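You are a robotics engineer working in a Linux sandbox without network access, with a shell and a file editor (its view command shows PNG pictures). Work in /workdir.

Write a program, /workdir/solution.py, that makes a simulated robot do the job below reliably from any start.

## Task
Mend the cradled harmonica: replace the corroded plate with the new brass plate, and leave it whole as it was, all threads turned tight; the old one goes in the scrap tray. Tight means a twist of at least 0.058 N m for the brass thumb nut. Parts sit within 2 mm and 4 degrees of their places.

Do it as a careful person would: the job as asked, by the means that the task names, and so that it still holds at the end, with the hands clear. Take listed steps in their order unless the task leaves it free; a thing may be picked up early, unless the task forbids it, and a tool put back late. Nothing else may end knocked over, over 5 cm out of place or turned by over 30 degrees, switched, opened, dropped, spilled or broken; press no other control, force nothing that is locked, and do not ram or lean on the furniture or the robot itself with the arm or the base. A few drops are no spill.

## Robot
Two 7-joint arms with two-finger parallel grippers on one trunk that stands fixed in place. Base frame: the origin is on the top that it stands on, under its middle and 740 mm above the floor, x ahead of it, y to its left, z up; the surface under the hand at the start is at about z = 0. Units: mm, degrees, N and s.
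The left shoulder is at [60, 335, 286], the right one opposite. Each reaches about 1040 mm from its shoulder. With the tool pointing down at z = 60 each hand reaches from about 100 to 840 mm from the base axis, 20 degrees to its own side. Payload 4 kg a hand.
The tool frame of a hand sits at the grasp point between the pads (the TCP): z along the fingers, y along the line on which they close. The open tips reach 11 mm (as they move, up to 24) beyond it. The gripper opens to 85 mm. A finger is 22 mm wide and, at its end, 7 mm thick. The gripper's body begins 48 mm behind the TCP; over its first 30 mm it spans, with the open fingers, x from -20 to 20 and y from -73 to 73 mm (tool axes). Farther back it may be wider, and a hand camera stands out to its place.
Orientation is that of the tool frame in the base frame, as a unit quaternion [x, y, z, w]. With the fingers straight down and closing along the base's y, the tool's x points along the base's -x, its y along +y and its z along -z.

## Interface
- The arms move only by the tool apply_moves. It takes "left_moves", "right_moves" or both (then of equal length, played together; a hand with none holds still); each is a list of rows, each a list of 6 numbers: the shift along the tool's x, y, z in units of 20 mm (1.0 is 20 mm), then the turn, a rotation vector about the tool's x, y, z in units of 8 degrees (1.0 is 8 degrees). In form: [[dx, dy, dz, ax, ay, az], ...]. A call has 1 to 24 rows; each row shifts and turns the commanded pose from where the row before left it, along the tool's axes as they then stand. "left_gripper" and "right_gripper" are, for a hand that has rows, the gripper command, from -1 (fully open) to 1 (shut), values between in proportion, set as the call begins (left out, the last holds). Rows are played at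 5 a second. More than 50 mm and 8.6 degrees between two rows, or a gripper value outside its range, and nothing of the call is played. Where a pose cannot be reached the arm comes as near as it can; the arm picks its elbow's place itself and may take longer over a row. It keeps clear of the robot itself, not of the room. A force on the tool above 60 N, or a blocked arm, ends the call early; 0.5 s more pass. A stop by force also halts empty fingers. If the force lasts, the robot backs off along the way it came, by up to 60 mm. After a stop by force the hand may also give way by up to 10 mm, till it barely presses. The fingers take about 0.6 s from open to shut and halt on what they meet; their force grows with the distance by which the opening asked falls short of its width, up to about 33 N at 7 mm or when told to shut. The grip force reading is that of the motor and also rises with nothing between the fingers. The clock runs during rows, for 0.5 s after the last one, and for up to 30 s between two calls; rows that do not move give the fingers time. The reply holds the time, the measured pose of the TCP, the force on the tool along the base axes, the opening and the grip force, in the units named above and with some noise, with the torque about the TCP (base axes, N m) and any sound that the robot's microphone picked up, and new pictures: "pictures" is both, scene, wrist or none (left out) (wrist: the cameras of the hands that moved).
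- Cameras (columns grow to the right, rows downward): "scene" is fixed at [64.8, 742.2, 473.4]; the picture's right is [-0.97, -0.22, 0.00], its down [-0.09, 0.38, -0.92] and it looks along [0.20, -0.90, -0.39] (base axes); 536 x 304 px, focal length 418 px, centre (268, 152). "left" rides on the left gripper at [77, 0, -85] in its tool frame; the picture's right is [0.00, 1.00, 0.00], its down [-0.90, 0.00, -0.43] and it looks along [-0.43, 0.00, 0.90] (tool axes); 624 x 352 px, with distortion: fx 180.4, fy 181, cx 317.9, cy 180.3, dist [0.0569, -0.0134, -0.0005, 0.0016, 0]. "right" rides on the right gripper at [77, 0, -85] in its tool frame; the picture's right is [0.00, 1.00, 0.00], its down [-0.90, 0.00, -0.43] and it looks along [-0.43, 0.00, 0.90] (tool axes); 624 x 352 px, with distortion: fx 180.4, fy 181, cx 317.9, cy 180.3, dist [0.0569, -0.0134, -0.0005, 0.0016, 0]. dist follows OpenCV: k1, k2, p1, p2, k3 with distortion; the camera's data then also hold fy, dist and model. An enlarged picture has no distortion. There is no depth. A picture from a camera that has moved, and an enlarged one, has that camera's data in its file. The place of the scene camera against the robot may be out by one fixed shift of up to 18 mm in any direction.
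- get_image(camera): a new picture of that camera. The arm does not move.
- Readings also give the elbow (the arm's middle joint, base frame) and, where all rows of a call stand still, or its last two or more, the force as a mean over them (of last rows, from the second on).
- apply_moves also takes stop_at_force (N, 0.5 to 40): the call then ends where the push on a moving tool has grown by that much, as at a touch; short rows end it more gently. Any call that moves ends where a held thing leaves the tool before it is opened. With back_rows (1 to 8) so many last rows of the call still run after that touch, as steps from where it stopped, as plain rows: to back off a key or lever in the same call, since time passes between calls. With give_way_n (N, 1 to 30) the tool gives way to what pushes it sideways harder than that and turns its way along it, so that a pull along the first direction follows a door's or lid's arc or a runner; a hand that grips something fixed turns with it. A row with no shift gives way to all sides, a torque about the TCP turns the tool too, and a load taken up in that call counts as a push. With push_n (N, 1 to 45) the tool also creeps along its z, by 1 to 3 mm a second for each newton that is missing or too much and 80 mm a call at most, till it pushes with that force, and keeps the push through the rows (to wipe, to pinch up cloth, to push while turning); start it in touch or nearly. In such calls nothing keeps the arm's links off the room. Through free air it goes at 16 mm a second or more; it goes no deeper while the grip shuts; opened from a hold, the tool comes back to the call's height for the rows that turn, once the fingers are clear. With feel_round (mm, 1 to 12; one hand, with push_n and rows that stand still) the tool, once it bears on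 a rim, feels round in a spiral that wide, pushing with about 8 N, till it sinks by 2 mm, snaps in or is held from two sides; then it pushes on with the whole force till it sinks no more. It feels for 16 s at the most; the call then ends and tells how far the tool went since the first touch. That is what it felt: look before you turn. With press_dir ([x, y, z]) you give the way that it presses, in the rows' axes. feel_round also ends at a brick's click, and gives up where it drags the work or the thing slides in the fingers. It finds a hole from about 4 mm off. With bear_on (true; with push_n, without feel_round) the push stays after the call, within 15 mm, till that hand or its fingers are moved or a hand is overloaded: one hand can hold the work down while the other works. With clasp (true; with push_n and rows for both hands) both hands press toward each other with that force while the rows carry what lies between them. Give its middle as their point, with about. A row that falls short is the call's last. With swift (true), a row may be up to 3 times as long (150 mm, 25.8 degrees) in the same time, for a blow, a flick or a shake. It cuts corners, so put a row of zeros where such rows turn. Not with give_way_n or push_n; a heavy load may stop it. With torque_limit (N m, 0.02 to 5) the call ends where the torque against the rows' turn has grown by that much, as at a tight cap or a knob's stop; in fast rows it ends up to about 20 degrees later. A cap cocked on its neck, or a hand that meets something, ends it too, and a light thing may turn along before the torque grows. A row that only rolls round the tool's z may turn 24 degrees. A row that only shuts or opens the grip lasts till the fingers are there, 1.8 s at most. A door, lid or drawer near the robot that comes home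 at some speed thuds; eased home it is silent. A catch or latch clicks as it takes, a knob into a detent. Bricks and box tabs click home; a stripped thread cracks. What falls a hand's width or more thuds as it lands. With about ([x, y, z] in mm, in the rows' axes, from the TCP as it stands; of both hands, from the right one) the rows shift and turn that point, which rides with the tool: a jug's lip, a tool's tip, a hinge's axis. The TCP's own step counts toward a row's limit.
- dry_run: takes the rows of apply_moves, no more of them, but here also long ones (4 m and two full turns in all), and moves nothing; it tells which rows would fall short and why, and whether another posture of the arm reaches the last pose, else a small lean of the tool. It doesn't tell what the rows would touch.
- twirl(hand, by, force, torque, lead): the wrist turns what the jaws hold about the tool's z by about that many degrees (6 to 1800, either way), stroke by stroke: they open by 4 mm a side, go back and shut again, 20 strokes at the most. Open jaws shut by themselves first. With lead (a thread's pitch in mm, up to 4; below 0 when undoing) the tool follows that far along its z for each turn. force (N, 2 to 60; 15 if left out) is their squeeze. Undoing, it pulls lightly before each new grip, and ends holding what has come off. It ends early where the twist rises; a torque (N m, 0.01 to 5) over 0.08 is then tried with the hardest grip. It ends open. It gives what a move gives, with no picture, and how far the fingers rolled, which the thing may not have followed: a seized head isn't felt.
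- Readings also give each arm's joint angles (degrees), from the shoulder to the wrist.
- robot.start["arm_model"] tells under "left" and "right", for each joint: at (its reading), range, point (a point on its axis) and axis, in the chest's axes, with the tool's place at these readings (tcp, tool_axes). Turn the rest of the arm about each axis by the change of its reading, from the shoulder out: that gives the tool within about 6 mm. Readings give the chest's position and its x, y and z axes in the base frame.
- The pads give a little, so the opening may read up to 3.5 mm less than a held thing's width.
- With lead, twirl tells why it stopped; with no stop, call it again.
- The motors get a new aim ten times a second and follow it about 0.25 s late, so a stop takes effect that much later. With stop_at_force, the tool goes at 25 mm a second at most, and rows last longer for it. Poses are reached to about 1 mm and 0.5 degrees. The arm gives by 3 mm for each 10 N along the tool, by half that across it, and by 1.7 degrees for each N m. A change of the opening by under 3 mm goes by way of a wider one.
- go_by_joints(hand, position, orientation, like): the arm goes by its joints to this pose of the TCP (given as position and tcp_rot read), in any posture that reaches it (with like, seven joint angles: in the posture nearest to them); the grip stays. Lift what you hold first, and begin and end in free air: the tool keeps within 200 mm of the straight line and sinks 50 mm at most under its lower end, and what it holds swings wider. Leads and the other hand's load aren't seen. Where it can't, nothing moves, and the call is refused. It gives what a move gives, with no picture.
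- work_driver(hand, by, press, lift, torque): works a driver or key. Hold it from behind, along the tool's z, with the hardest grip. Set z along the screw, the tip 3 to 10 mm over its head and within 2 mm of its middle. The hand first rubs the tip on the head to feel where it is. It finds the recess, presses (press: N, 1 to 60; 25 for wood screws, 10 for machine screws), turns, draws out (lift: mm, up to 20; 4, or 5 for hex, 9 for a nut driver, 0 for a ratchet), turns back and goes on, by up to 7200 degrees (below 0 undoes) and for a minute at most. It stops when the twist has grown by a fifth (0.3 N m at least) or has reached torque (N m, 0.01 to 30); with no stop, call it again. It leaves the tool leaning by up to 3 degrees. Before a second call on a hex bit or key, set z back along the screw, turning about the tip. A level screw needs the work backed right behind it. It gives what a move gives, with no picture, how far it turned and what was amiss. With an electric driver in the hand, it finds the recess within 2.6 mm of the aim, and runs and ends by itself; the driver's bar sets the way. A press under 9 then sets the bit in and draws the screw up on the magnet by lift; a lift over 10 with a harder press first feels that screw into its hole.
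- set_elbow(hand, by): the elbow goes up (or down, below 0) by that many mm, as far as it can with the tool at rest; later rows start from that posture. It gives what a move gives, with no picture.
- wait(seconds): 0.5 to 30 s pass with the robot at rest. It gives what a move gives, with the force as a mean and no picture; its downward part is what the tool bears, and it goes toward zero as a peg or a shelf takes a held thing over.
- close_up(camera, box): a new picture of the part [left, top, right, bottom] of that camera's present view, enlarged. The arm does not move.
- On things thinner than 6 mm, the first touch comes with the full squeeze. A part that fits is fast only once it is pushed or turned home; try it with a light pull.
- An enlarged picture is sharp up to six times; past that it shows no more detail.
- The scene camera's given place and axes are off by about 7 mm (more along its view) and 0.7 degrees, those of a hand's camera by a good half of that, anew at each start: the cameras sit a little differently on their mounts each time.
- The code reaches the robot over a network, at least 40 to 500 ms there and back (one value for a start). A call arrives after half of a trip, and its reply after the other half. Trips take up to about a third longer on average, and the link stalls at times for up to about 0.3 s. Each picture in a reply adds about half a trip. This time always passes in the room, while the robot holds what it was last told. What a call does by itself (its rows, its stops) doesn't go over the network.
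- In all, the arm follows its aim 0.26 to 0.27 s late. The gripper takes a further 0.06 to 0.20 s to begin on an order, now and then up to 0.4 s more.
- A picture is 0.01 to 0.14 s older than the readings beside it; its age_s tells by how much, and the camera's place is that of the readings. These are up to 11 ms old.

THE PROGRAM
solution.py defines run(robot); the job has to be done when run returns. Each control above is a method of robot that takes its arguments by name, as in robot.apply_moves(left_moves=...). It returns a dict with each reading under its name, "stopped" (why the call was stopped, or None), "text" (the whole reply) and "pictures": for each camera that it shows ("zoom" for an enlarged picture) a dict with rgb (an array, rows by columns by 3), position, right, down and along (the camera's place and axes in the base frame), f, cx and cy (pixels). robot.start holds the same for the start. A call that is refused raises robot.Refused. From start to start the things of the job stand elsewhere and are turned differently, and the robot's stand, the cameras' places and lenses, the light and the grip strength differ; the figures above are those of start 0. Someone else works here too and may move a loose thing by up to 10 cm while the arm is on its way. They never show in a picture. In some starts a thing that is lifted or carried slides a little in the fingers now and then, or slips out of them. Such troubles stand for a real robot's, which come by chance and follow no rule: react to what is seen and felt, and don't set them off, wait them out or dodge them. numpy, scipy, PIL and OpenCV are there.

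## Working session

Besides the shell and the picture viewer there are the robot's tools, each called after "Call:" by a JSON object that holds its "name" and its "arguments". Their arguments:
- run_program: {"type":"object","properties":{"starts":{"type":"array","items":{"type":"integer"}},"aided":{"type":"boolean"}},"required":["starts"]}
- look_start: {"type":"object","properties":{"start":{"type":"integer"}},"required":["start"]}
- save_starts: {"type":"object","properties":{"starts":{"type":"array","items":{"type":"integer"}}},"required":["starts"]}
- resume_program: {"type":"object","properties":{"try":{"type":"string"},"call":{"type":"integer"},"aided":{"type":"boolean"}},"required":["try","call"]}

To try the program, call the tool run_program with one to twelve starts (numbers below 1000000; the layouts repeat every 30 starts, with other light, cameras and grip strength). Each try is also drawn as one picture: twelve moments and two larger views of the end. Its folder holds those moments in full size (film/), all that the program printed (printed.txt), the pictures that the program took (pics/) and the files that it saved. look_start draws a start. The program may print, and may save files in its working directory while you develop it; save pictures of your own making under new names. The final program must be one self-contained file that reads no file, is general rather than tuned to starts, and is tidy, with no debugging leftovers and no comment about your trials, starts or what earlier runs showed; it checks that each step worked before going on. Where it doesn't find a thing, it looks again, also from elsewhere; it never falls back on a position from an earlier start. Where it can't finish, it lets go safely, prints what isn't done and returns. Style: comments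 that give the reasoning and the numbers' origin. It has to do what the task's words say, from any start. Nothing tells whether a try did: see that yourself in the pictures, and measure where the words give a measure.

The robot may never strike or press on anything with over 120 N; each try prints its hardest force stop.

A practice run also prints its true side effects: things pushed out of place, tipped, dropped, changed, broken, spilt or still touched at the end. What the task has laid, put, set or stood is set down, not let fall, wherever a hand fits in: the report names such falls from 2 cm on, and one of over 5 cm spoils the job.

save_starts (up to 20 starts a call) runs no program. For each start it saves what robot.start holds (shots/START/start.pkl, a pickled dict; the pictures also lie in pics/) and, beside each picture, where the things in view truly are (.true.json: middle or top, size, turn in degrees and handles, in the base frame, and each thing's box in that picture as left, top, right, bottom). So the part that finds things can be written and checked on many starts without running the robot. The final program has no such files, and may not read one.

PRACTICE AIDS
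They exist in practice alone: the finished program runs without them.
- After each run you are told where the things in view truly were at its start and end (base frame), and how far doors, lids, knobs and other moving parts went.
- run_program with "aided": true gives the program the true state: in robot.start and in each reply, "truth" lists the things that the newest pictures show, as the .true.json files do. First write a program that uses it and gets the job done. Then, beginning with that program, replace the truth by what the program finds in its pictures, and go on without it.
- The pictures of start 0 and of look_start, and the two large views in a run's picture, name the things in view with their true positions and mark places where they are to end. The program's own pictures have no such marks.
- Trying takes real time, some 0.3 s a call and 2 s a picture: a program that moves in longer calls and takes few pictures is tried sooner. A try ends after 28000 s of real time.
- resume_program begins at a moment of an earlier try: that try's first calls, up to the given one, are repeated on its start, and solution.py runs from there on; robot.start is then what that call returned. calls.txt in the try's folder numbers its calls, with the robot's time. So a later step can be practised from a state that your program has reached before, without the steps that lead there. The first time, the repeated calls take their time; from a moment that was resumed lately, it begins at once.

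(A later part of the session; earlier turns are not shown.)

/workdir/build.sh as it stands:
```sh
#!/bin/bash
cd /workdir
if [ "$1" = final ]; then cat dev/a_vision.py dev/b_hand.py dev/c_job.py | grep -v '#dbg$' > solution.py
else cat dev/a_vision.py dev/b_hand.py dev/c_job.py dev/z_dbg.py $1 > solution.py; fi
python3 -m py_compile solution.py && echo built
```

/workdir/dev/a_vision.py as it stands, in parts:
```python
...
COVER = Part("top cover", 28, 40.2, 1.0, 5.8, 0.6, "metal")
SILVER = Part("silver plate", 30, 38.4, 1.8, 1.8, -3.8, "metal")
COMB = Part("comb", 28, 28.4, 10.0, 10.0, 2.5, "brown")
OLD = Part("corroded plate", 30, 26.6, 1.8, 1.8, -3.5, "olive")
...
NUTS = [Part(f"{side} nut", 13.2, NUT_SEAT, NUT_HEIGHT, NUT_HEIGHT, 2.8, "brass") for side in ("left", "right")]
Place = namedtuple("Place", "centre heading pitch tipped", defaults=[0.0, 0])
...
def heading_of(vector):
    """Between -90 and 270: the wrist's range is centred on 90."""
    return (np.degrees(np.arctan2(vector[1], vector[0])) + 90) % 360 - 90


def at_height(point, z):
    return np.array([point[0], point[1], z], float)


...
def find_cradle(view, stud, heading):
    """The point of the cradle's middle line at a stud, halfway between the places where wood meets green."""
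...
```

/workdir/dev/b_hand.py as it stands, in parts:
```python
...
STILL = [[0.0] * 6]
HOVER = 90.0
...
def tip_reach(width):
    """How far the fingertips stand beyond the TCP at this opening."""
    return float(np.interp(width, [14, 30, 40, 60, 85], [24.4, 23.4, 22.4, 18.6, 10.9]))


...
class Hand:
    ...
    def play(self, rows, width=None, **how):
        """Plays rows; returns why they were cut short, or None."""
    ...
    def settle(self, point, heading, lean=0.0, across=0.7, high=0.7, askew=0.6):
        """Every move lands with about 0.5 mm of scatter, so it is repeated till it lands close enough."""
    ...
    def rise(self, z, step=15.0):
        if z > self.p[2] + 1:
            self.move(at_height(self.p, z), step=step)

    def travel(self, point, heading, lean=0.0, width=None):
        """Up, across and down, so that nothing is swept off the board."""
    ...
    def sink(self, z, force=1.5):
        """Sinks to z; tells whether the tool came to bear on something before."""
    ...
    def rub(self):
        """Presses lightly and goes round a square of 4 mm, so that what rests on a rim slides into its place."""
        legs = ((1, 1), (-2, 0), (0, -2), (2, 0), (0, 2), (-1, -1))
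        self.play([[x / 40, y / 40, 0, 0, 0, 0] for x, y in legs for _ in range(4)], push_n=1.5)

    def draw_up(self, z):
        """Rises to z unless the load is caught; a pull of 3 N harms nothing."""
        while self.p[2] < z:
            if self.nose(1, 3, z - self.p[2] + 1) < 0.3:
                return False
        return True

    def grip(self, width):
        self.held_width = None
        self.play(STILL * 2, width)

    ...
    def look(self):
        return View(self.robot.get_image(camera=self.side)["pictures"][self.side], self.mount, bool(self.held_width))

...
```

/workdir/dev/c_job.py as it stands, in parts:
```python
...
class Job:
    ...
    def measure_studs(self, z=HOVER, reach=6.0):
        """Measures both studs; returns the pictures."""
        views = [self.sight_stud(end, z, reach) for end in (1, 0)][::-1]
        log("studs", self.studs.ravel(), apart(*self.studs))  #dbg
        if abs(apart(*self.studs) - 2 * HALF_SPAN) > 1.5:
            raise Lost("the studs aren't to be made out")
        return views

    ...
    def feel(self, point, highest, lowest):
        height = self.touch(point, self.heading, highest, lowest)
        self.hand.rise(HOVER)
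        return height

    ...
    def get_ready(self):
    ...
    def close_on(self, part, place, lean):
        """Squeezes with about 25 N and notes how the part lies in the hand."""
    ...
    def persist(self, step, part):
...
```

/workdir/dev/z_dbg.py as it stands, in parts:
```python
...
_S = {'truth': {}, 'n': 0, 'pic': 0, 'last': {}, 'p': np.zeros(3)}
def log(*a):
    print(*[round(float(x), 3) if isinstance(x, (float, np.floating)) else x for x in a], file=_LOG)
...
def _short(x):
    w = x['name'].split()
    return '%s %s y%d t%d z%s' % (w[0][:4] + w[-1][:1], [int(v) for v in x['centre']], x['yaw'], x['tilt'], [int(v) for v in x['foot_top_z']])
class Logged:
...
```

```bash
cd /workdir && grep -B22 "RES -2.0 the studs" runs/038_start28/log.txt | cut -c1-200; grep -B18 "the studs came" runs/038_start31/log.txt | cut -c1-200
```

```text
  #729 t1175 n8 {'push_n': 3} p [214.1 146.3  63.1] h90.0 F [ 0.   0.1 -0.8] T [-0.01, 0.01, 0.01] w 30.0 g 23.4 J [62, 43, -15, 93, 15, 45, 5] 
  #730 t1177 n5 {'push_n': 3} p [214.3 146.2  69.1] h90.0 F [ 0.  -0.1 -0.6] T [-0.02, 0.01, -0.02] w 30.0 g 23.8 J [62, 42, -15, 93, 15, 46, 5] 
  #731 t1178 n3 {'push_n': 3} p [214.2 146.4  73.4] h90.0 F [ 0.1  0.1 -0.7] T [0.02, -0.01, -0.03] w 30.0 g 23.3 J [62, 42, -15, 93, 15, 46, 5] 
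  #732 t1180 n4  p [214.2 146.3  73.1] h90.0 F [-0.1 -0.2 -1. ] T [0.03, 0.02, 0.01] w 30.0 g 24.0 J [62, 42, -15, 93, 15, 46, 5] 
pull corroded plate True -1.0
TRUE corrp [214, 147, 54] y-90 t0 z[53, 54] | lowec [213, 146, 57] y-90 t13 z[40, 73] | topc [327, 194, 12] y-90 t0 z[9, 15]
  #733 t1182 n2 {'stop_a': 4} p [214.7 124.5  74.2] h90.0 F [ 0.2  0.8 -2.4] T [0.0, -0.01, -0.01] w 30.0 g 23.9 J [60, 40, -16, 97, 15, 44, 5] 
  #734 close_up [251, 0, 366, 102]
ring (1.0, 2.0) score 0.60 at None from [215.64 219.03  47.5 ]
  #735 t1184 n6 {'stop_a': 4} p [214.6 145.1  73.3] h90.0 F [ 0.5  0.4 -1.1] T [0.0, 0.01, -0.01] w 30.0 g 23.6 J [61, 42, -16, 93, 14, 46, 6] 
  #736 t1185 n1 {'stop_a': 4} p [213.8 145.9  73.4] h90.0 F [-0.2 -0.3  0.3] T [0.0, 0.01, 0.01] w 30.0 g 23.8 J [61, 42, -16, 93, 14, 46, 6] 
  #737 t1186 n1 {'stop_a': 4} p [214.4 146.8  74. ] h90.0 F [-0.2 -0.1 -0.4] T [-0.02, 0.0, 0.01] w 30.0 g 23.9 J [62, 42, -16, 92, 15, 46, 5] 
  #738 t1186 n1 {'stop_a': 4} p [214.7 145.2  73.5] h90.0 F [ 0.1  0.1 -0.9] T [0.01, 0.01, -0.01] w 30.0 g 23.7 J [62, 42, -16, 93, 15, 46, 5] 
  #739 t1187 n1 {'stop_a': 4} p [214.7 145.3  73.5] h90.0 F [ 0.7 -0.5 -0.9] T [0.02, 0.02, 0.0] w 30.0 g 23.4 J [62, 42, -16, 93, 15, 46, 5] 
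  #740 t1188 n1 {'stop_a': 4} p [214.2 146.7  74.5] h90.0 F [ 0.  -0.2 -0.9] T [0.0, -0.02, 0.02] w 30.0 g 24.2 J [62, 42, -16, 92, 14, 47, 5] 
  #741 t1191 n12 {'push_n': 1.5} p [214.2 146.7  71.9] h90.0 F [0.2 0.3 0.1] T [-0.07, -0.03, -0.01] w 30.0 g 23.6 J [62, 42, -15, 92, 15, 46, 5] 
  #742 t1194 n12 {'push_n': 1.5} p [214.2 146.6  71.9] h90.0 F [0.  0.1 0.7] T [-0.07, 0.0, 0.01] w 30.0 g 23.9 J [62, 42, -15, 92, 15, 46, 5] 
  #743 t1200 n24 {'push_n': 1.5} p [214.4 146.4  72. ] h90.0 F [ 0.1 -0.3 -0.9] T [-0.07, -0.01, -0.03] w 30.0 g 23.8 J [62, 42, -16, 92, 15, 46, 5] 
JUMP corroded plate [215.0, 147.0, 52.0] -> corrp [190, 148, 19] y-90 t39 z[9, 29] call 744 hand [214.2 146.6  70.7]
  #744 t1201 n2 {'right_': 0.11} p [214.2 146.6  71. ] h90.4 F [ 0.1 -0.   0.2] T [0.03, -0.02, 0.02] w 37.9 g 0.0 J [61, 42, -16, 92, 15, 46, 6] 
  #745 t1202 n2  p [213.9 146.4  87.3] h90.3 F [ 0.   0.2 -0.1] T [0.03, -0.01, -0.02] w 37.9 g 0.0 J [61, 41, -16, 92, 14, 48, 6] 
  #746 get_image 
RES -2.0 the studs came up with the corroded plate lowec [217, 141, 37] y-89 t2 z[21, 53]
  #1147 t2045 n3 {'push_n': 3} p [213.9  94.9  72.9] h89.8 F [ 0.4 -0.  -0.8] T [0.02, -0.01, 0.05] w 30.0 g 27.9 J [86, 38, 25, 104, -22, 42, 40] 
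  #1148 t2047 n4  p [213.9  94.8  72.7] h89.8 F [ 0.1  0.  -0.9] T [0.02, -0.02, -0.02] w 30.0 g 28.1 J [86, 38, 25, 104, -22, 42, 40] 
pull corroded plate True -0.92
TRUE corrp [214, 96, 53] y-90 t0 z[52, 54] | lowec [213, 96, 56] y-90 t13 z[40, 72]
  #1149 t2049 n2 {'stop_a': 4} p [216.1  74.7  73. ] h90.4 F [-0.2  0.1 -1.2] T [-0.02, -0.01, 0.04] w 30.0 g 28.5 J [85, 36, 24, 108, -22, 40, 42] 
  #1150 close_up [267, 0, 384, 108]
ring (1.0, 2.0) score 0.60 at None from [215.8  168.03  47.5 ]
  #1151 t2051 n6 {'stop_a': 4} p [214.1  95.1  71.5] h90.4 F [ 0.6  0.2 -1.1] T [0.0, 0.01, 0.02] w 30.0 g 27.7 J [86, 38, 24, 104, -22, 42, 40] 
  #1152 t2052 n1 {'stop_a': 4} p [214.2  94.9  71.7] h90.2 F [-0.1 -0.2 -0.6] T [0.02, 0.02, 0.03] w 30.0 g 28.2 J [86, 38, 24, 104, -22, 42, 40] 
  #1153 t2053 n1 {'stop_a': 4} p [214.2  95.1  72.6] h90.2 F [-0.5 -0.5  0.3] T [0.01, 0.0, -0.01] w 30.0 g 27.6 J [86, 38, 24, 104, -22, 42, 40] 
  #1154 t2057 n12 {'push_n': 1.5} p [214.1  95.3  65.3] h90.2 F [ 0.1 -0.  -1. ] T [0.02, 0.04, -0.01] w 30.0 g 28.0 J [85, 38, 23, 104, -22, 41, 40] 
  #1155 t2060 n12 {'push_n': 1.5} p [214.3  95.   57.8] h90.2 F [-0.1 -0.1 -0.8] T [-0.01, -0.01, 0.03] w 30.0 g 28.1 J [85, 39, 23, 104, -23, 40, 41] 
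  #1156 t2063 n12 {'push_n': 1.5} p [214.4  95.4  51.3] h90.2 F [ 0.3  0.2 -0.4] T [0.05, 0.02, 0.03] w 30.0 g 28.2 J [84, 40, 22, 105, -23, 39, 41] 
  #1157 t2066 n9 {'push_n': 1.5} p [214.5  95.8  51.2] h90.2 F [-0.  -0.3  0.8] T [0.12, 0.03, -0.01] w 30.0 g 27.6 J [84, 40, 22, 105, -23, 39, 41] 
  #1158 t2072 n24 {'push_n': 1.5} p [215.3  95.3  49.6] h90.0 F [ 1.6  0.  -0.5] T [0.0, -0.06, -0.06] w 30.0 g 28.5 J [84, 40, 22, 105, -23, 39, 41] 
  #1159 t2073 n2 {'right_': 0.11} p [214.7  94.9  49.5] h90.0 F [ 0.6  0.1 -0.1] T [0.0, 0.0, 0.03] w 38.1 g 0.0 J [84, 40, 22, 105, -23, 38, 41] 
  #1160 t2075 n3  p [214.7  94.7  89.5] h90.0 F [ 0.4  0.2 -0.1] T [-0.04, 0.0, 0.02] w 38.1 g 0.0 J [86, 36, 24, 103, -20, 44, 38] 
  #1161 get_image 
RES -2.0 the studs came up with the corroded plate lowec [216, 96, 34] y-90 t0 z[21, 48]
```

```bash
cd /workdir && cat > dev/x8.py <<'E'

def truth_of(job, key):
    job.hand.look()
    return [x for x in _S['truth'] if key in x['name'] and 'centre' in x]
def run(robot):
    robot = Logged(robot)
    job = Job(robot); hand = job.hand
    rng = np.random.default_rng(int(abs(robot.start['right_position'][0] * 10)))
    job.get_ready()
    for nut in NUTS[::-1]:
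        job.persist(job.unscrew, nut)
    for part in (COVER, SILVER, COMB):
        job.persist(job.park, part)
    part = OLD
    for k in range(30):
        hand.rise(HOVER); views = job.measure_studs()
        ends = np.array([find_cradle(view, stud, job.heading) for view, stud in zip(views, job.studs)])
        if k % 10 == 0: log('RES top', job.feel(job.middle, 32, 24))
        tips = rng.uniform(-2.1, -0.5)
        dx = rng.choice([-1.9, -0.8, 0.8, 1.9])
        place = Place(at_height(ends.mean(0) + [dx, 0, 0], part.seat), heading_of(ends[0] - ends[1]))
        point = place.centre + [0, 0, tips + tip_reach(part.width)]
        hand.travel(point + [0, 0, 10], place.heading, width=part.width + 6)
        hand.settle(point, place.heading, high=0.5, askew=0.3)
        z0 = hand.p[2]
        try:
            job.close_on(part, place, 0.0)
            z1 = hand.p[2]; f0 = hand.force.copy(); w = hand.width
            hand.draw_up(z0 + 12)
            hand.play(STILL * 4)
            t = truth_of(job, 'lower cover'); c = truth_of(job, 'corroded plate')
            log('RES tips %.1f %.1f dx %.1f w %.1f F %s  base %s plate %s' % (z0 - part.seat - tip_reach(30), z1 - z0, hand.p[0] - ends.mean(0)[0], w, f0.round(1), t and _short(t[0])[-14:], c and _short(c[0])[-14:]))
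            hand.sink(z0 - 3)
            if t and t[0]['tilt'] > 1:
                hand.rub()
        except Trouble as tr:
            log('RES tips %.1f' % (z0 - part.seat - tip_reach(30)), hand.width, tr)
        hand.grip(part.width + 8)
        hand.rise(hand.p[2] + 10)
        t = truth_of(job, 'lower cover')
        if t and t[0]['tilt'] > 1: log('RES   stays', _short(t[0]))
E
./build.sh dev/x8.py
```

```text
built
```

Call:
{"name": "run_program", "arguments": {"starts": [26,28,31], "aided": true}}

```text
start 26: the program ran to its end; ended at 1449 s after 1013 calls; force stops 0; side effects: none; picture: runs/039_start26/film.png
truly, at the start (base frame, mm): brass plate middle [212.0, -120.0, 18.0], turned -90.0 degrees; wooden comb middle [217.0, 95.0, 33.0], turned -90.0 degrees; silver plate middle [217.0, 95.0, 39.0], turned -90.0 degrees; top cover middle [217.0, 95.0, 43.0], turned -90.0 degrees; brass thumb nut middle [217.0, 168.0, 47.0], turned -90.0 degrees; brass thumb nut middle [217.0, 22.0, 47.0], turned -90.0 degrees; corroded plate middle [217.0, 95.0, 28.0], turned -90.0 degrees; harp scrap top [317.0, -115.0, 13.0], turned -90.0 degrees; harmonica leaflet middle [487.0, -25.0, 133.0], turned -92.0 degrees; scrap tray middle [317.0, -115.0, 19.0], turned -90.0 degrees; blue plug middle [459.0, -278.0, 6.0], turned -90.0 degrees; blue plug middle [459.0, -323.0, 6.0], turned -90.0 degrees; blue patch lead middle [362.0, -301.0, 3.0]; repair board middle [262.0, 95.0, 13.0], turned -90.0 degrees; red plug middle [459.0, 469.0, 6.0], turned -90.0 degrees; red patch lead middle [362.0, 492.0, 3.0]
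truly, at the end (base frame, mm): brass plate middle [207.0, -119.0, 18.0], turned -90.0 degrees; wooden comb middle [265.0, 97.0, 14.0], turned -90.0 degrees; silver plate middle [320.0, 144.0, 16.0], turned -90.0 degrees; top cover middle [319.0, 144.0, 12.0], turned -90.0 degrees; brass thumb nut middle [212.0, 217.0, 15.0], turned 157.0 degrees; brass thumb nut middle [210.0, -16.0, 15.0], turned 157.0 degrees; corroded plate middle [212.0, 96.0, 28.0], turned -90.0 degrees; harp scrap top [312.0, -114.0, 13.0], turned -90.0 degrees; lower cover middle [211.0, 96.0, 34.0], turned -90.0 degrees; repair board middle [257.0, 96.0, 13.0], turned -90.0 degrees; scrap tray middle [312.0, -114.0, 19.0], turned -90.0 degrees; harmonica leaflet middle [487.0, -25.0, 133.0], turned -92.0 degrees; red t-shirt middle [347.0, 683.0, 48.0]; white tub middle [325.0, 675.0, 43.0], turned -90.0 degrees; red patch lead middle [362.0, 492.0, 3.0]; red plug middle [459.0, 514.0, 6.0], turned -90.0 degrees

start 28: the program ran to its end; ended at 1572 s after 1039 calls; force stops 0; side effects: none; picture: runs/039_start28/film.png
truly, at the start (base frame, mm): brass plate middle [212.0, -70.0, 18.0], turned -90.0 degrees; wooden comb middle [217.0, 145.0, 33.0], turned -90.0 degrees; silver plate middle [217.0, 145.0, 39.0], turned -90.0 degrees; top cover middle [217.0, 145.0, 43.0], turned -90.0 degrees; brass thumb nut middle [217.0, 218.0, 47.0], turned -90.0 degrees; brass thumb nut middle [217.0, 72.0, 47.0], turned -90.0 degrees; corroded plate middle [217.0, 145.0, 28.0], turned -90.0 degrees; harp scrap top [317.0, -65.0, 13.0], turned -90.0 degrees; scrap tray middle [317.0, -65.0, 19.0], turned -90.0 degrees; red plug middle [459.0, 519.0, 6.0], turned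 -90.0 degrees; red plug middle [459.0, 564.0, 6.0], turned -90.0 degrees; harmonica leaflet middle [513.0, 195.0, 133.0], turned -83.0 degrees; red patch lead middle [362.0, 542.0, 3.0]; blue plug middle [459.0, -228.0, 6.0], turned -90.0 degrees; repair board middle [262.0, 145.0, 13.0], turned -90.0 degrees; lower cover middle [217.0, 145.0, 34.0], turned -90.0 degrees
truly, at the end (base frame, mm): brass plate middle [211.0, -70.0, 18.0], turned -90.0 degrees; wooden comb middle [268.0, 146.0, 14.0], turned -90.0 degrees; silver plate middle [324.0, 194.0, 16.0], turned -90.0 degrees; top cover middle [326.0, 193.0, 12.0], turned -90.0 degrees; brass thumb nut middle [215.0, 267.0, 15.0], turned 157.0 degrees; brass thumb nut middle [215.0, 34.0, 15.0], turned 158.0 degrees; corroded plate middle [215.0, 145.0, 28.0], turned -90.0 degrees; harp scrap top [315.0, -65.0, 13.0], turned -90.0 degrees; lower cover middle [215.0, 145.0, 34.0], turned -90.0 degrees; repair board middle [260.0, 145.0, 13.0], turned -90.0 degrees; scrap tray middle [315.0, -65.0, 19.0], turned -90.0 degrees; harmonica leaflet middle [513.0, 195.0, 133.0], turned -83.0 degrees; red t-shirt middle [347.0, 733.0, 48.0]; red patch lead middle [362.0, 542.0, 3.0]; white tub middle [325.0, 725.0, 43.0], turned -90.0 degrees; red plug middle [459.0, 564.0, 6.0], turned -90.0 degrees

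start 31: the program crashed; ended at 1288 s after 705 calls; force stops 0; side effects: none; picture: runs/039_start31/film.png
truly, at the start (base frame, mm): brass plate middle [212.0, -120.0, 18.0], turned -90.0 degrees; wooden comb middle [217.0, 95.0, 33.0], turned -90.0 degrees; silver plate middle [217.0, 95.0, 39.0], turned -90.0 degrees; top cover middle [217.0, 95.0, 43.0], turned -90.0 degrees; brass thumb nut middle [217.0, 168.0, 47.0], turned -90.0 degrees; brass thumb nut middle [217.0, 22.0, 47.0], turned -90.0 degrees; corroded plate middle [217.0, 95.0, 28.0], turned -90.0 degrees; harp scrap top [308.0, -48.0, 13.0], turned 98.0 degrees; harmonica leaflet middle [482.0, 27.0, 133.0], turned -89.0 degrees; scrap tray middle [308.0, -48.0, 19.0], turned 98.0 degrees; blue plug middle [459.0, -278.0, 6.0], turned -90.0 degrees; red plug middle [459.0, 468.0, 6.0], turned -90.0 degrees; blue plug middle [459.0, -324.0, 6.0], turned -90.0 degrees; blue patch lead middle [362.0, -301.0, 3.0]; red patch lead middle [362.0, 492.0, 3.0]; red plug middle [459.0, 514.0, 6.0], turned -90.0 degrees
truly, at the end (base frame, mm): brass plate middle [210.0, -120.0, 18.0], turned -90.0 degrees; wooden comb middle [273.0, 142.0, 14.0], turned -90.0 degrees; silver plate middle [254.0, 306.0, 16.0], turned 0.0 degrees; top cover middle [254.0, 306.0, 12.0], turned 0.0 degrees; brass thumb nut middle [216.0, 217.0, 15.0], turned 157.0 degrees; brass thumb nut middle [214.0, -17.0, 15.0], turned 158.0 degrees; corroded plate middle [214.0, 95.0, 28.0], turned -90.0 degrees; harp scrap top [306.0, -48.0, 13.0], turned 98.0 degrees; lower cover middle [215.0, 95.0, 34.0], turned -90.0 degrees; repair board middle [260.0, 95.0, 13.0], turned -90.0 degrees; scrap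 tray middle [306.0, -48.0, 19.0], turned 98.0 degrees; harmonica leaflet middle [482.0, 27.0, 133.0], turned -89.0 degrees; red t-shirt middle [347.0, 683.0, 48.0]; white tub middle [325.0, 675.0, 43.0], turned -90.0 degrees; red patch lead middle [362.0, 492.0, 3.0]; red plug middle [459.0, 514.0, 6.0], turned -90.0 degrees
Traceback (most recent call last):
  File "solution.py", line 1432, in run
    hand.settle(point, place.heading, high=0.5, askew=0.3)
    ~~~~~~~~~~~^^^^^^^^^^^^^^^^^^^^^^^^^^^^^^^^^^^^^^^^^^^
  File "solution.py", line 551, in settle
    self.move(point, heading, lean, step=4)
    ~~~~~~~~~^^^^^^^^^^^^^^^^^^^^^^^^^^^^^^
  File "solution.py", line 521, in move
    raise Stopped(f"a move was stopped ({stop})")
<run_path>.Stopped: a move was stopped (stopped in row 3 (right hand): the force on the tool changed by as much as was asked; the commanded pose now lies on the row's line, as far along as the tool got)
```

```bash
cd /workdir && for s in 26 28 31; do echo == $s; grep "^RES" runs/039_start$s/log.txt | sed 's/RES tips //' | sort -n | cut -c1-110; done
```

```text
== 26
-2.4 0.4 dx -1.7 w 30.0 F [2.9 0.4 0.2]  base 0 t4 z[21, 53] plate 0 t0 z[39, 42]
-2.3 -0.2 dx 0.6 w 30.0 F [ 0.1  0.  -0.1]  base 0 t7 z[21, 51] plate 0 t0 z[39, 41]
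-2.3 0.3 dx -0.7 w 30.0 F [ 0.4 -0.2  0.1]  base 0 t1 z[21, 48] plate 0 t0 z[40, 42]
-2.2 0.4 dx -0.9 w 30.1 F [ 2.4  1.  -0. ]  base 0 t1 z[21, 48] plate 0 t0 z[40, 41]
-1.9 -0.1 dx 1.0 w 30.0 F [0.1 0.1 0.1]  base 0 t0 z[21, 48] plate 0 t0 z[41, 43]
-1.9 -0.3 dx 1.1 w 30.2 F [ 0.   0.1 -0.1]  base 0 t0 z[21, 48] plate 0 t0 z[41, 42]
-1.9 0.6 dx -1.8 w 30.2 F [2.9 0.2 0.4]  base 0 t4 z[21, 49] plate 0 t0 z[40, 43]
-1.7 -0.1 dx 2.0 w 29.8 F [-0.9 -2.7  0.5]  base 0 t0 z[21, 48] plate 0 t0 z[39, 41]
-1.7 0.4 dx -1.0 w 29.9 F [ 2.4 -0.8 -0.1]  base 0 t2 z[21, 48] plate 0 t0 z[41, 42]
-1.6 0.3 dx -0.8 w 29.9 F [ 0.5 -0.6  2.5]  base 0 t0 z[21, 48] plate 0 t0 z[42, 44]
-1.5 0.0 dx -0.3 w 30.0 F [ 0.6  0.3 -0.1]  base 0 t0 z[21, 48] plate 0 t0 z[41, 42]
-1.5 0.1 dx 2.1 w 29.8 F [-0.1  0.1  0.7]  base 0 t1 z[21, 48] plate 0 t0 z[41, 43]
-1.5 0.6 dx -1.9 w 29.9 F [ 3.2 -0.1  1. ]  base 0 t6 z[21, 50] plate 0 t0 z[40, 42]
-1.4 -0.1 dx -1.5 w 29.9 F [ 2.5 -0.9 -0.2]  base 0 t3 z[21, 48] plate 0 t0 z[40, 42]
-1.4 0.1 dx 0.9 w 29.9 F [-0.1  0.   0.5]  base 0 t0 z[21, 48] plate 0 t0 z[41, 42]
-1.4 0.2 dx -2.0 w 30.1 F [ 3.   0.2 -0. ]  base 0 t6 z[21, 50] plate 0 t0 z[40, 42]
-1.4 0.7 dx -0.8 w 30.2 F [ 0.2 -0.7  2.6]  base 0 t1 z[21, 48] plate 0 t0 z[42, 43]
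-1.3 -0.3 dx 1.5 w 30.1 F [-0.4 -0.  -0.3]  base 0 t0 z[21, 48] plate 0 t1 z[40, 42]
-1.3 0.3 dx -1.5 w 30.2 F [ 2.5 -0.   1.8]  base 0 t4 z[21, 49] plate 0 t0 z[40, 42]
-1.2 0.5 dx -2.0 w 29.9 F [ 2.6  0.2 -0. ]  base 0 t6 z[21, 50] plate 0 t0 z[40, 42]
-1.1 0.3 dx -0.6 w 30.0 F [2.3 0.7 0.1]  base 0 t1 z[21, 48] plate 0 t0 z[40, 41]
-1.0 22.8 the fingers missed the corroded plate
-0.9 -0.1 dx -0.5 w 29.9 F [0.1 0.4 0.1]  base 0 t1 z[21, 48] plate 0 t0 z[40, 42]
-0.9 0.1 dx -1.1 w 29.8 F [ 2.3 -0.8  0.7]  base 0 t2 z[21, 48] plate 0 t0 z[40, 43]
-0.9 0.3 dx -2.1 w 30.1 F [ 2.9  0.2 -0.2]  base 0 t5 z[21, 50] plate 0 t0 z[40, 42]
-0.7 0.0 dx 1.3 w 30.0 F [-0.2  0.1  0. ]  base 0 t0 z[21, 48] plate 0 t0 z[41, 42]
-0.7 0.1 dx -0.5 w 29.9 F [ 1.8 -2.1  0.1]  base 0 t1 z[21, 48] plate 0 t0 z[42, 43]
-0.6 0.4 dx -2.0 w 30.3 F [ 2.3 -0.1  2.1]  base 0 t5 z[21, 50] plate 0 t0 z[40, 42]
-0.6 24.0 it slipped out of the fingers
-0.4 -0.1 dx -0.8 w 30.1 F [ 0.2  0.1 -0.1]  base 0 t1 z[21, 48] plate 0 t0 z[40, 41]
-0.4 22.8 the fingers missed the corroded plate
RES top 28.0
RES top 28.0
RES top 28.2
== 28
-2.1 0.0 dx 1.0 w 30.1 F [ 0.2 -0.1  0.1]  base 0 t0 z[21, 48] plate 0 t0 z[41, 43]
-2.0 0.0 dx 0.3 w 30.0 F [ 0.1 -0.2  0.4]  base 0 t0 z[21, 48] plate 0 t0 z[40, 42]
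-2.0 0.4 dx 0.3 w 30.1 F [ 0.  -0.2  0.2]  base 0 t0 z[21, 48] plate 0 t0 z[41, 43]
-1.9 0.0 dx -1.5 w 30.0 F [2.8 0.3 0. ]  base 0 t3 z[21, 49] plate 0 t0 z[39, 42]
-1.9 0.1 dx -0.4 w 29.9 F [2.5 0.1 0.1]  base 0 t0 z[21, 48] plate 0 t0 z[41, 43]
-1.9 0.6 dx -0.7 w 30.1 F [ 2.4 -1.1  0.8]  base 0 t1 z[21, 48] plate 0 t1 z[40, 43]
-1.8 0.0 dx 2.7 w 29.7 F [-0.4 -0.4  0.2]  base 0 t1 z[21, 48] plate 0 t0 z[41, 43]
-1.8 0.1 dx -0.9 w 30.0 F [ 2.4 -1.2  0. ]  base 0 t1 z[21, 48] plate 0 t0 z[39, 41]
-1.6 -0.1 dx 1.6 w 30.0 F [0.1 0.  0.3]  base 0 t0 z[21, 48] plate 0 t0 z[39, 41]
-1.6 -0.2 dx 0.6 w 30.1 F [-0.1 -0.1  0.1]  base 0 t0 z[21, 48] plate 0 t0 z[40, 42]
-1.5 -0.3 dx 0.6 w 29.9 F [ 0.1 -0.3  0.2]  base 0 t0 z[21, 48] plate 0 t0 z[41, 43]
-1.5 0.2 dx -0.8 w 29.9 F [ 2.2 -1.1  0.7]  base 0 t2 z[21, 48] plate 0 t0 z[40, 42]
-1.4 0.0 dx -1.2 w 29.9 F [ 2.4 -0.9  0.4]  base 0 t2 z[21, 48] plate 0 t0 z[40, 42]
-1.4 0.6 dx 1.0 w 30.2 F [-0.2  0.1  0.1]  base 0 t0 z[21, 48] plate 0 t0 z[41, 42]
-1.3 0.8 dx -1.7 w 29.7 F [2.9 0.  0.4]  base 0 t5 z[21, 49] plate 0 t0 z[40, 43]
-1.3 1.0 dx -1.8 w 30.0 F [2.7 0.6 1. ]  base 0 t5 z[21, 50] plate 0 t0 z[40, 42]
-1.2 0.4 dx 1.7 w 29.9 F [-0.1  0.1 -0.1]  base 0 t0 z[21, 48] plate 0 t0 z[41, 42]
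-1.1 -0.2 dx 0.6 w 30.1 F [ 0.1 -0.1 -0. ]  base 0 t0 z[21, 48] plate 0 t0 z[41, 42]
-1.0 0.0 dx 0.5 w 29.9 F [-0.  -0.1  0.3]  base 0 t0 z[21, 47] plate 0 t0 z[40, 42]
-1.0 0.2 dx 0.0 w 29.7 F [0.  0.2 0. ]  base 0 t0 z[21, 48] plate 0 t0 z[40, 42]
-0.9 -0.2 dx 0.7 w 29.9 F [-0.1  0.   0.1]  base 0 t0 z[21, 48] plate 0 t0 z[40, 41]
-0.9 0.2 dx 0.6 w 29.7 F [-0.1  0.   0.1]  base 0 t0 z[21, 48] plate 0 t0 z[40, 42]
-0.9 0.4 dx 2.2 w 29.8 F [-2.4  1.3  0.3]  base 0 t1 z[21, 48] plate 0 t0 z[39, 41]
-0.8 0.4 dx 1.8 w 29.8 F [ 0.3 -0.1  0.4]  base 0 t0 z[21, 48] plate 0 t0 z[41, 42]
-0.7 0.3 dx 1.5 w 30.0 F [ 0.  -0.   0.3]  base 0 t0 z[21, 48] plate 0 t0 z[40, 42]
-0.6 -0.2 dx 0.4 w 29.8 F [-0.4  0.2  0.2]  base 0 t0 z[21, 47] plate 0 t0 z[41, 42]
-0.6 0.5 dx -0.6 w 30.1 F [ 2.7 -0.5  0.2]  base 0 t1 z[21, 48] plate 0 t0 z[40, 42]
-0.4 23.1 the fingers missed the corroded plate
-0.2 -0.1 dx 1.4 w 30.0 F [-0.3 -0.4 -0.2]  base 0 t0 z[21, 48] plate 0 t0 z[41, 42]
-0.1 23.4 the fingers missed the corroded plate
RES top 28.2
RES top 28.3
RES top 28.4
== 31
-2.0 0.0 dx 0.7 w 29.9 F [-0.   0.2 -0.1]  base 0 t6 z[21, 50] plate 0 t0 z[40, 42]
-1.8 0.6 dx -1.7 w 30.1 F [2.5 0.6 0.2]  base 0 t5 z[21, 50] plate 0 t1 z[40, 42]
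-1.7 -0.2 dx 0.6 w 29.9 F [0.  0.1 0.1]  base 0 t0 z[21, 48] plate 0 t0 z[39, 40]
-1.7 -0.3 dx -0.5 w 30.1 F [ 0.5 -0.4  0. ]  base 0 t0 z[21, 48] plate 0 t0 z[40, 42]
-1.6 0.4 dx -0.6 w 30.0 F [ 0.3  0.1 -0.2]  base 0 t0 z[21, 48] plate 0 t1 z[40, 42]
-1.6 0.4 dx -2.0 w 29.9 F [ 3.3 -0.6 -0.2]  base 0 t6 z[21, 50] plate 0 t0 z[40, 41]
-1.6 0.6 dx -1.4 w 29.7 F [ 2.2 -1.4  2. ]  base 0 t3 z[21, 49] plate 0 t0 z[40, 42]
-1.4 0.1 dx -0.5 w 29.9 F [ 1.9 -1.1  0.2]  base 0 t1 z[21, 48] plate 0 t0 z[41, 42]
-1.4 0.6 dx 1.2 w 30.2 F [-0.1  0.3 -0. ]  base 0 t0 z[21, 48] plate 0 t0 z[40, 42]
-1.1 -0.1 dx -0.7 w 30.0 F [ 0.6 -0.   0.6]  base 0 t2 z[21, 48] plate 0 t0 z[41, 42]
-1.1 0.1 dx -0.3 w 30.1 F [ 0.2 -0.1 -0. ]  base 0 t0 z[21, 48] plate 0 t0 z[41, 42]
-1.1 0.1 dx -0.4 w 30.2 F [0.  0.  0.4]  base 0 t0 z[21, 48] plate 0 t0 z[41, 42]
-1.1 0.5 dx 1.1 w 29.9 F [-0.2 -0.4  0.3]  base 0 t0 z[21, 48] plate 0 t0 z[40, 42]
-1.0 0.7 dx 1.6 w 29.9 F [-0.2 -0.2  1. ]  base 0 t0 z[21, 48] plate 0 t1 z[41, 44]
-0.8 0.2 dx -0.0 w 29.9 F [0.1 0.2 0. ]  base 0 t0 z[21, 48] plate 0 t0 z[40, 42]
-0.8 0.4 dx -1.3 w 30.1 F [ 2.5 -1.2  0.1]  base 0 t2 z[21, 48] plate 0 t0 z[42, 43]
-0.7 -0.1 dx 1.9 w 30.0 F [-0.3  0.4  0.2]  base 0 t0 z[21, 48] plate 0 t0 z[41, 43]
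-0.4 22.7 the fingers missed the corroded plate
-0.4 22.8 the fingers missed the corroded plate
RES top 27.8
RES top 28.0
```

```bash
cd /workdir && for d in runs/035_start{15,19,22,23} runs/038_start{28,31} runs/028_start1{1,2,3,4}; do [ -f $d/log.txt ] && { echo $d $(grep "^mount" $d/log.txt | cut -c1-60); grep "^in hand" $d/log.txt | head -4 | cut -c1-90; grep "^nut foot" $d/log.txt | head -2; }; done
```

```text
runs/035_start15 mount [-2.44 0.1 1.08 -0.04 -0.05 0.01] nut [216.39 21.
in hand [ 72.69  -0.41  18.   -73.07  -0.32  18.  ] span 145.752
in hand [ 73.3   -0.39  15.6  -72.68  -0.38  15.6 ] span 145.979
in hand [ 73.05  -0.18  18.6  -73.94   0.13  18.61] span 146.988
in hand [ 72.36  -0.6   23.2  -74.37  -0.46  23.2 ] span 146.733
nut foot 44.8 [0.29 0.16] inside [-0.09 -0.09 16.8 ]
nut foot 44.9 [0.21 1.02] inside [-0.77 -0.01 15.7 ]
runs/035_start19 mount [-3.06 1.9 4.05 -0.02 0.41 0.06] nut [218.05 22.
in hand [ 72.41   1.37  18.39 -72.21   1.05  18.4 ] span 144.623
in hand [ 71.75   0.32  15.4  -74.71   1.53  15.4 ] span 146.464
in hand [ 72.23   1.31  16.6  -73.96   1.08  16.6 ] span 146.187
in hand [ 73.22   0.79  23.8  -72.9    1.19  23.8 ] span 146.126
nut foot 45.5 [-0.49  0.28] inside [-0.49  0.87 16.5 ]
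nut foot 45.4 [-0.6 -0.3] inside [-1.11  0.78 15.7 ]
runs/035_start22 mount [ 0.29 -0.81 0.41 -0.57 0.15 -0.22] nut [216.83 21.
in hand [ 72.59  -0.36  17.2  -72.73   0.28  17.2 ] span 145.315
in hand [ 72.81   0.18  15.9  -73.83   0.17  15.9 ] span 146.646
in hand [ 72.65   0.19  17.3  -72.78   0.12  17.3 ] span 145.43
in hand [ 72.93  -0.05  23.5  -73.56  -0.1   23.5 ] span 146.49
nut foot 46.7 [-0.26  0.01] inside [-0.81  0.04 16.2 ]
nut foot 45.3 [0.35 1.35] inside [-0.69  0.29 16.2 ]
runs/035_start23 mount [-3.76 0.76 -5.61 0.3 0.2 -0.07] nut [216.32 22.
in hand [ 73.17  -0.97  18.1  -72.53  -1.17  18.1 ] span 145.694
in hand [ 73.02  -0.67  15.5  -73.47  -0.92  15.5 ] span 146.491
in hand [ 72.3   -0.63  17.2  -73.61  -0.47  17.2 ] span 145.907
in hand [ 72.72  -0.81  23.1  -73.03   0.04  23.1 ] span 145.747
nut foot 45.3 [ 0.55 -0.08] inside [-0.62 -0.82 16.4 ]
nut foot 45.4 [ 0.52 -0.91] inside [-0.91 -0.7  15.8 ]
runs/038_start28 mount [ 5.07 2.33 0.02 -0.2 -0.18 0.07] nut [216.11 72.
in hand [ 73.05  -0.63  17.9  -72.44  -0.38  17.9 ] span 145.481
in hand [ 73.14  -0.68  18.   -71.71  -0.78  18.01] span 144.852
in hand [ 72.18  -1.01  17.9  -73.52  -1.    17.9 ] span 145.703
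in hand [ 72.77  -0.25  17.9  -73.37  -0.46  17.9 ] span 146.134
runs/038_start31 mount [-3.03 0.86 1.45 0.08 0.11 0.11] nut [216.33 21.
in hand [ 72.68  -0.87  17.5  -73.1   -1.06  17.5 ] span 145.783
in hand [ 73.55  -0.89  18.5  -71.79  -0.6   18.5 ] span 145.339
in hand [ 72.08  -0.77  18.1  -74.25  -0.72  18.1 ] span 146.325
in hand [ 73.71  -0.77  17.7  -71.72  -0.81  17.7 ] span 145.43
runs/028_start13 mount [-4.39 1.18 3.6 0.48 0.29 0.04] nut [266.32 118.
in hand [ 72.69  -0.72  17.2  -71.91  -0.9   17.21] span 144.601
in hand [ 72.73  -0.64  15.5  -72.52  -0.81  15.5 ] span 145.244
in hand [ 72.56  -0.22  18.2  -72.85  -0.92  18.2 ] span 145.408
in hand [ 72.19  -0.95  23.7  -73.71  -0.68  23.7 ] span 145.904
nut foot 45.2 [0.72 0.12] inside [-0.8  -0.75 14.6 ]
nut foot 45.2 [ 0.6  -0.03] inside [ 0.26 -0.68 15.5 ]
```

```bash
cd /workdir && grep -B12 -A8 "RES tips -2.0 0.0 dx 0.7" runs/039_start31/log.txt | cut -c1-150; echo; grep -B12 -A6 "RES tips -2.3 -0.2 dx 0.6" runs/039_start26/log.txt | cut -c1-150; echo; tail -12 runs/039_start31/log.txt | cut -c1-190
```

```text
  #347 t709 n4 {'stop_a': 4} p [217.7  96.1  57.9] h90.3 F [0.9 0.  0.2] T [-0.01, -0.04, -0.01] w 36.3 g 0.1 J [101, 47, 51, 105, -47, 51, 63] 
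  #348 t710 n3 {'stop_a': 4} p [217.1  96.8  47.5] h89.8 F [-0.2 -0.9  0.7] T [0.0, -0.01, 0.0] w 36.3 g 0.2 J [101, 48, 50, 105, -48, 50, 63] 
  #349 t712 n1 {'stop_a': 4} p [215.9  96.4  47.8] h89.8 F [-0.6 -0.3 -0.4] T [0.04, 0.0, 0.02] w 36.3 g 0.0 J [101, 48, 50, 105, -48, 50, 63] 
  #350 t712 n1 {'stop_a': 4} p [216.4  95.7  48. ] h89.8 F [ 0.4 -0.1  0.9] T [-0.01, 0.03, 0.0] w 36.3 g 0.0 J [101, 48, 50, 105, -48, 50, 63] 
  #351 t715 n2 {'right_': 0.46} p [216.3  95.6  48. ] h89.8 F [-0.  -0.2  0.2] T [-0.03, -0.01, 0.0] w 29.9 g 28.4 J [101, 48, 50, 105, -48, 50, 62] 
  #352 t716 n2  p [216.3  95.6  48. ] h89.8 F [-0.   0.2 -0.1] T [0.03, -0.02, 0.02] w 29.9 g 28.0 J [101, 48, 50, 105, -48, 50, 62] 
grasp corroded plate 29.9 shift [-0.17  0.08 21.4 ] lean 0.0
  #353 t719 n9 {'push_n': 3} p [215.9  95.4  54.2] h89.8 F [-0.  -0.1 -0.8] T [0.01, 0.02, 0.02] w 29.9 g 28.6 J [101, 47, 51, 105, -47, 51, 62] 
  #354 t721 n5 {'push_n': 3} p [216.4  95.4  61.4] h89.8 F [ 0.2  0.1 -0.5] T [0.0, -0.01, 0.0] w 29.9 g 28.4 J [102, 47, 51, 105, -46, 52, 61] 
  #355 t722 n4  p [216.3  95.2  61.1] h89.8 F [ 0.3  0.2 -0.5] T [-0.02, 0.01, 0.01] w 29.9 g 28.4 J [102, 47, 51, 105, -46, 51, 61] 
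  #356 get_image 
  #357 get_image 
RES tips -2.0 0.0 dx 0.7 w 29.9 F [-0.   0.2 -0.1]  base 0 t6 z[21, 50] plate 0 t0 z[40, 42]
  #358 t727 n12 {'push_n': 1.5} p [216.   95.1  55.8] h89.8 F [ 0.   0.3 -0.5] T [-0.01, 0.02, 0.01] w 29.9 g 28.4 J [101, 47, 51, 105, -47, 51, 61] 
  #359 t730 n12 {'push_n': 1.5} p [216.2  94.8  50.4] h89.8 F [ 0.   0.1 -0.7] T [-0.01, 0.0, 0.01] w 29.9 g 27.9 J [101, 48, 50, 105, -47, 50, 62] 
  #360 t732 n6 {'push_n': 1.5} p [216.5  95.2  47.8] h89.8 F [ 0.1  0.1 -0.3] T [0.0, -0.01, 0.02] w 29.9 g 27.8 J [101, 48, 50, 105, -47, 50, 62] 
  #361 t734 n3 {'push_n': 1.5} p [216.5  95.3  47.8] h89.8 F [-0.1 -0.2  1.4] T [-0.02, 0.04, -0.02] w 29.9 g 27.7 J [101, 48, 50, 105, -47, 50, 62] 
  #362 t739 n24 {'push_n': 1.5} p [216.3  96.2  47.7] h89.8 F [0.4 0.1 2.5] T [-0.27, 0.03, 0.07] w 29.9 g 28.4 J [101, 48, 49, 105, -47, 50, 61] 
  #363 t741 n2 {'right_': 0.11} p [216.4  95.1  46.7] h90.3 F [-0.   0.2  0.8] T [-0.03, -0.04, -0.03] w 38.1 g 0.0 J [100, 48, 49, 105, -47, 49, 62] 
  #364 t742 n1  p [216.3  93.7  56.4] h90.3 F [-0.3 -0.9 -0.3] T [0.01, -0.01, 0.0] w 38.1 g 0.0 J [101, 47, 50, 105, -46, 50, 61] 
  #365 get_image 

  #879 t1274 n2 {'right_': 0.15} p [213.3  95.   90. ] h89.8 F [ 0.1  0.4 -0.2] T [0.02, 0.01, 0.03] w 36.0 g 0.1 J [55, 37, -22, 102, 19, 44, 2] 
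  #880 t1276 n4 {'stop_a': 4} p [212.1  95.5  57.8] h89.8 F [-0.1 -0.2 -0.5] T [0.0, 0.0, 0.02] w 36.0 g 0.1 J [56, 40, -20, 103, 20, 39, 1] 
  #881 t1278 n3 {'stop_a': 4} p [212.4  95.7  47.7] h89.8 F [-0.4 -0.2  0.6] T [0.02, 0.01, 0.04] w 36.0 g 0.0 J [56, 41, -20, 103, 21, 38, 0] 
  #882 t1279 n2 {'right_': 0.46} p [212.5  95.7  47.5] h89.8 F [-0.1  0.3 -0.4] T [-0.01, -0.02, 0.01] w 30.0 g 22.9 J [56, 41, -20, 103, 21, 38, 0] 
  #883 t1280 n2  p [212.5  95.7  47.5] h89.8 F [ 0.1  0.  -0.1] T [0.03, 0.0, 0.0] w 30.0 g 22.3 J [56, 41, -20, 103, 21, 38, 0] 
grasp corroded plate 30.0 shift [ 0.05 -0.21 20.9 ] lean 0.0
  #884 t1282 n9 {'push_n': 3} p [212.4  95.7  53.2] h89.8 F [-0.1 -0.1 -0.9] T [0.04, 0.04, 0.0] w 30.0 g 22.7 J [56, 40, -20, 103, 21, 39, 0] 
  #885 t1284 n5 {'push_n': 3} p [212.3  95.8  56.3] h89.8 F [ 0.1 -0.  -0.7] T [0.0, -0.02, 0.0] w 30.0 g 21.9 J [56, 40, -20, 103, 21, 39, 1] 
  #886 t1285 n3 {'push_n': 3} p [212.2  95.5  60. ] h89.8 F [ 0.1 -0.2 -1. ] T [-0.01, 0.01, 0.03] w 30.0 g 22.8 J [56, 40, -20, 103, 20, 40, 1] 
  #887 t1286 n4  p [212.1  95.6  60.1] h89.8 F [-0.1  0.1 -0.8] T [0.02, 0.02, 0.0] w 30.0 g 22.8 J [56, 40, -20, 103, 20, 40, 1] 
  #888 get_image 
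  #889 get_image 
RES tips -2.3 -0.2 dx 0.6 w 30.0 F [ 0.1  0.  -0.1]  base 0 t7 z[21, 51] plate 0 t0 z[39, 41]
  #890 t1290 n12 {'push_n': 1.5} p [212.1  95.4  54.6] h89.8 F [ 0.1  0.2 -0.5] T [-0.01, 0.01, -0.01] w 30.0 g 23.0 J [56, 40, -20, 103, 21, 39, 0] 
  #891 t1292 n11 {'push_n': 1.5} p [212.1  95.6  50.2] h89.8 F [-0.1  0.  -0.5] T [-0.01, 0.01, 0.0] w 30.0 g 22.8 J [56, 41, -20, 103, 21, 38, 0] 
  #892 t1294 n6 {'push_n': 1.5} p [212.3  95.6  47.5] h89.8 F [-0.1  0.  -0.4] T [0.01, 0.0, 0.01] w 30.0 g 22.8 J [56, 41, -20, 103, 21, 38, 0] 
  #893 t1296 n3 {'push_n': 1.5} p [212.3  95.6  47.5] h89.8 F [-0.2 -0.4  1.6] T [-0.01, 0.03, -0.04] w 30.0 g 23.0 J [56, 41, -20, 103, 21, 38, 0] 
  #894 t1301 n24 {'push_n': 1.5} p [212.5  96.   47.5] h89.8 F [ 0.   0.9 -0.3] T [0.0, -0.03, 0.0] w 30.0 g 22.6 J [56, 41, -20, 103, 21, 38, 0] 
  #895 t1302 n2 {'right_': 0.11} p [212.5  96.   47.5] h89.8 F [ 0.2 -0.   0.1] T [0.02, 0.0, -0.01] w 38.1 g 0.1 J [56, 41, -20, 103, 21, 38, 0] 

  #699 t1278 n8  p [213.7 -70.8  89.6] h89.8 F [ 0.2 -0.9  0.7] T [-0.02, 0.01, -0.03] w 38.1 g 0.1 J [87, 24, 37, 131, -28, 31, 61] 
  #700 close_up [271, 0, 375, 106]
ring (1.0, 2.0) score 0.84 at [214.95  22.08  47.5 ] from [214.35  22.83  47.5 ]
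  #701 t1281 n7  p [214.8  73.8  88.7] h90.2 F [ 0.2 -0.3  0.6] T [-0.01, -0.03, -0.01] w 38.1 g 0.2 J [93, 36, 36, 107, -30, 45, 49] 
  #702 close_up [270, 0, 374, 103]
ring (1.0, 2.0) score 0.76 at [214.78 167.93  47.5 ] from [214.18 168.68  47.5 ]
studs [214.9  168.01  47.5  215.08  22.14  47.5 ] 145.868
cradle [np.float64(0.10000000000000231), np.float64(-0.5999999999999983)]
cradle [np.float64(0.2000000000000024), np.float64(-0.5999999999999983)]
  #703 t1283 n2 {'stop_a': 4, 'right_': 0.15} p [213.2  94.2  88.8] h90.2 F [0.  0.1 0.1] T [0.01, -0.02, 0.01] w 35.9 g 0.2 J [93, 38, 35, 104, -30, 47, 47] 
  #704 t1286 n4 {'stop_a': 4} p [213.   95.2  57.9] h89.7 F [-0.4 -0.2  0.1] T [-0.01, 0.0, -0.01] w 35.9 g 0.1 J [91, 41, 33, 105, -32, 43, 49] 
  #705 t1288 n3 {'stop_a': 4} p [212.8  95.4  49.5] h89.7 F [ 0.2 -0.1  0. ] T [0.02, -0.01, 0.01] w 35.9 g 0.1 J [91, 42, 32, 105, -33, 41, 49] ["stopped in row 3 (right hand): the force on
```

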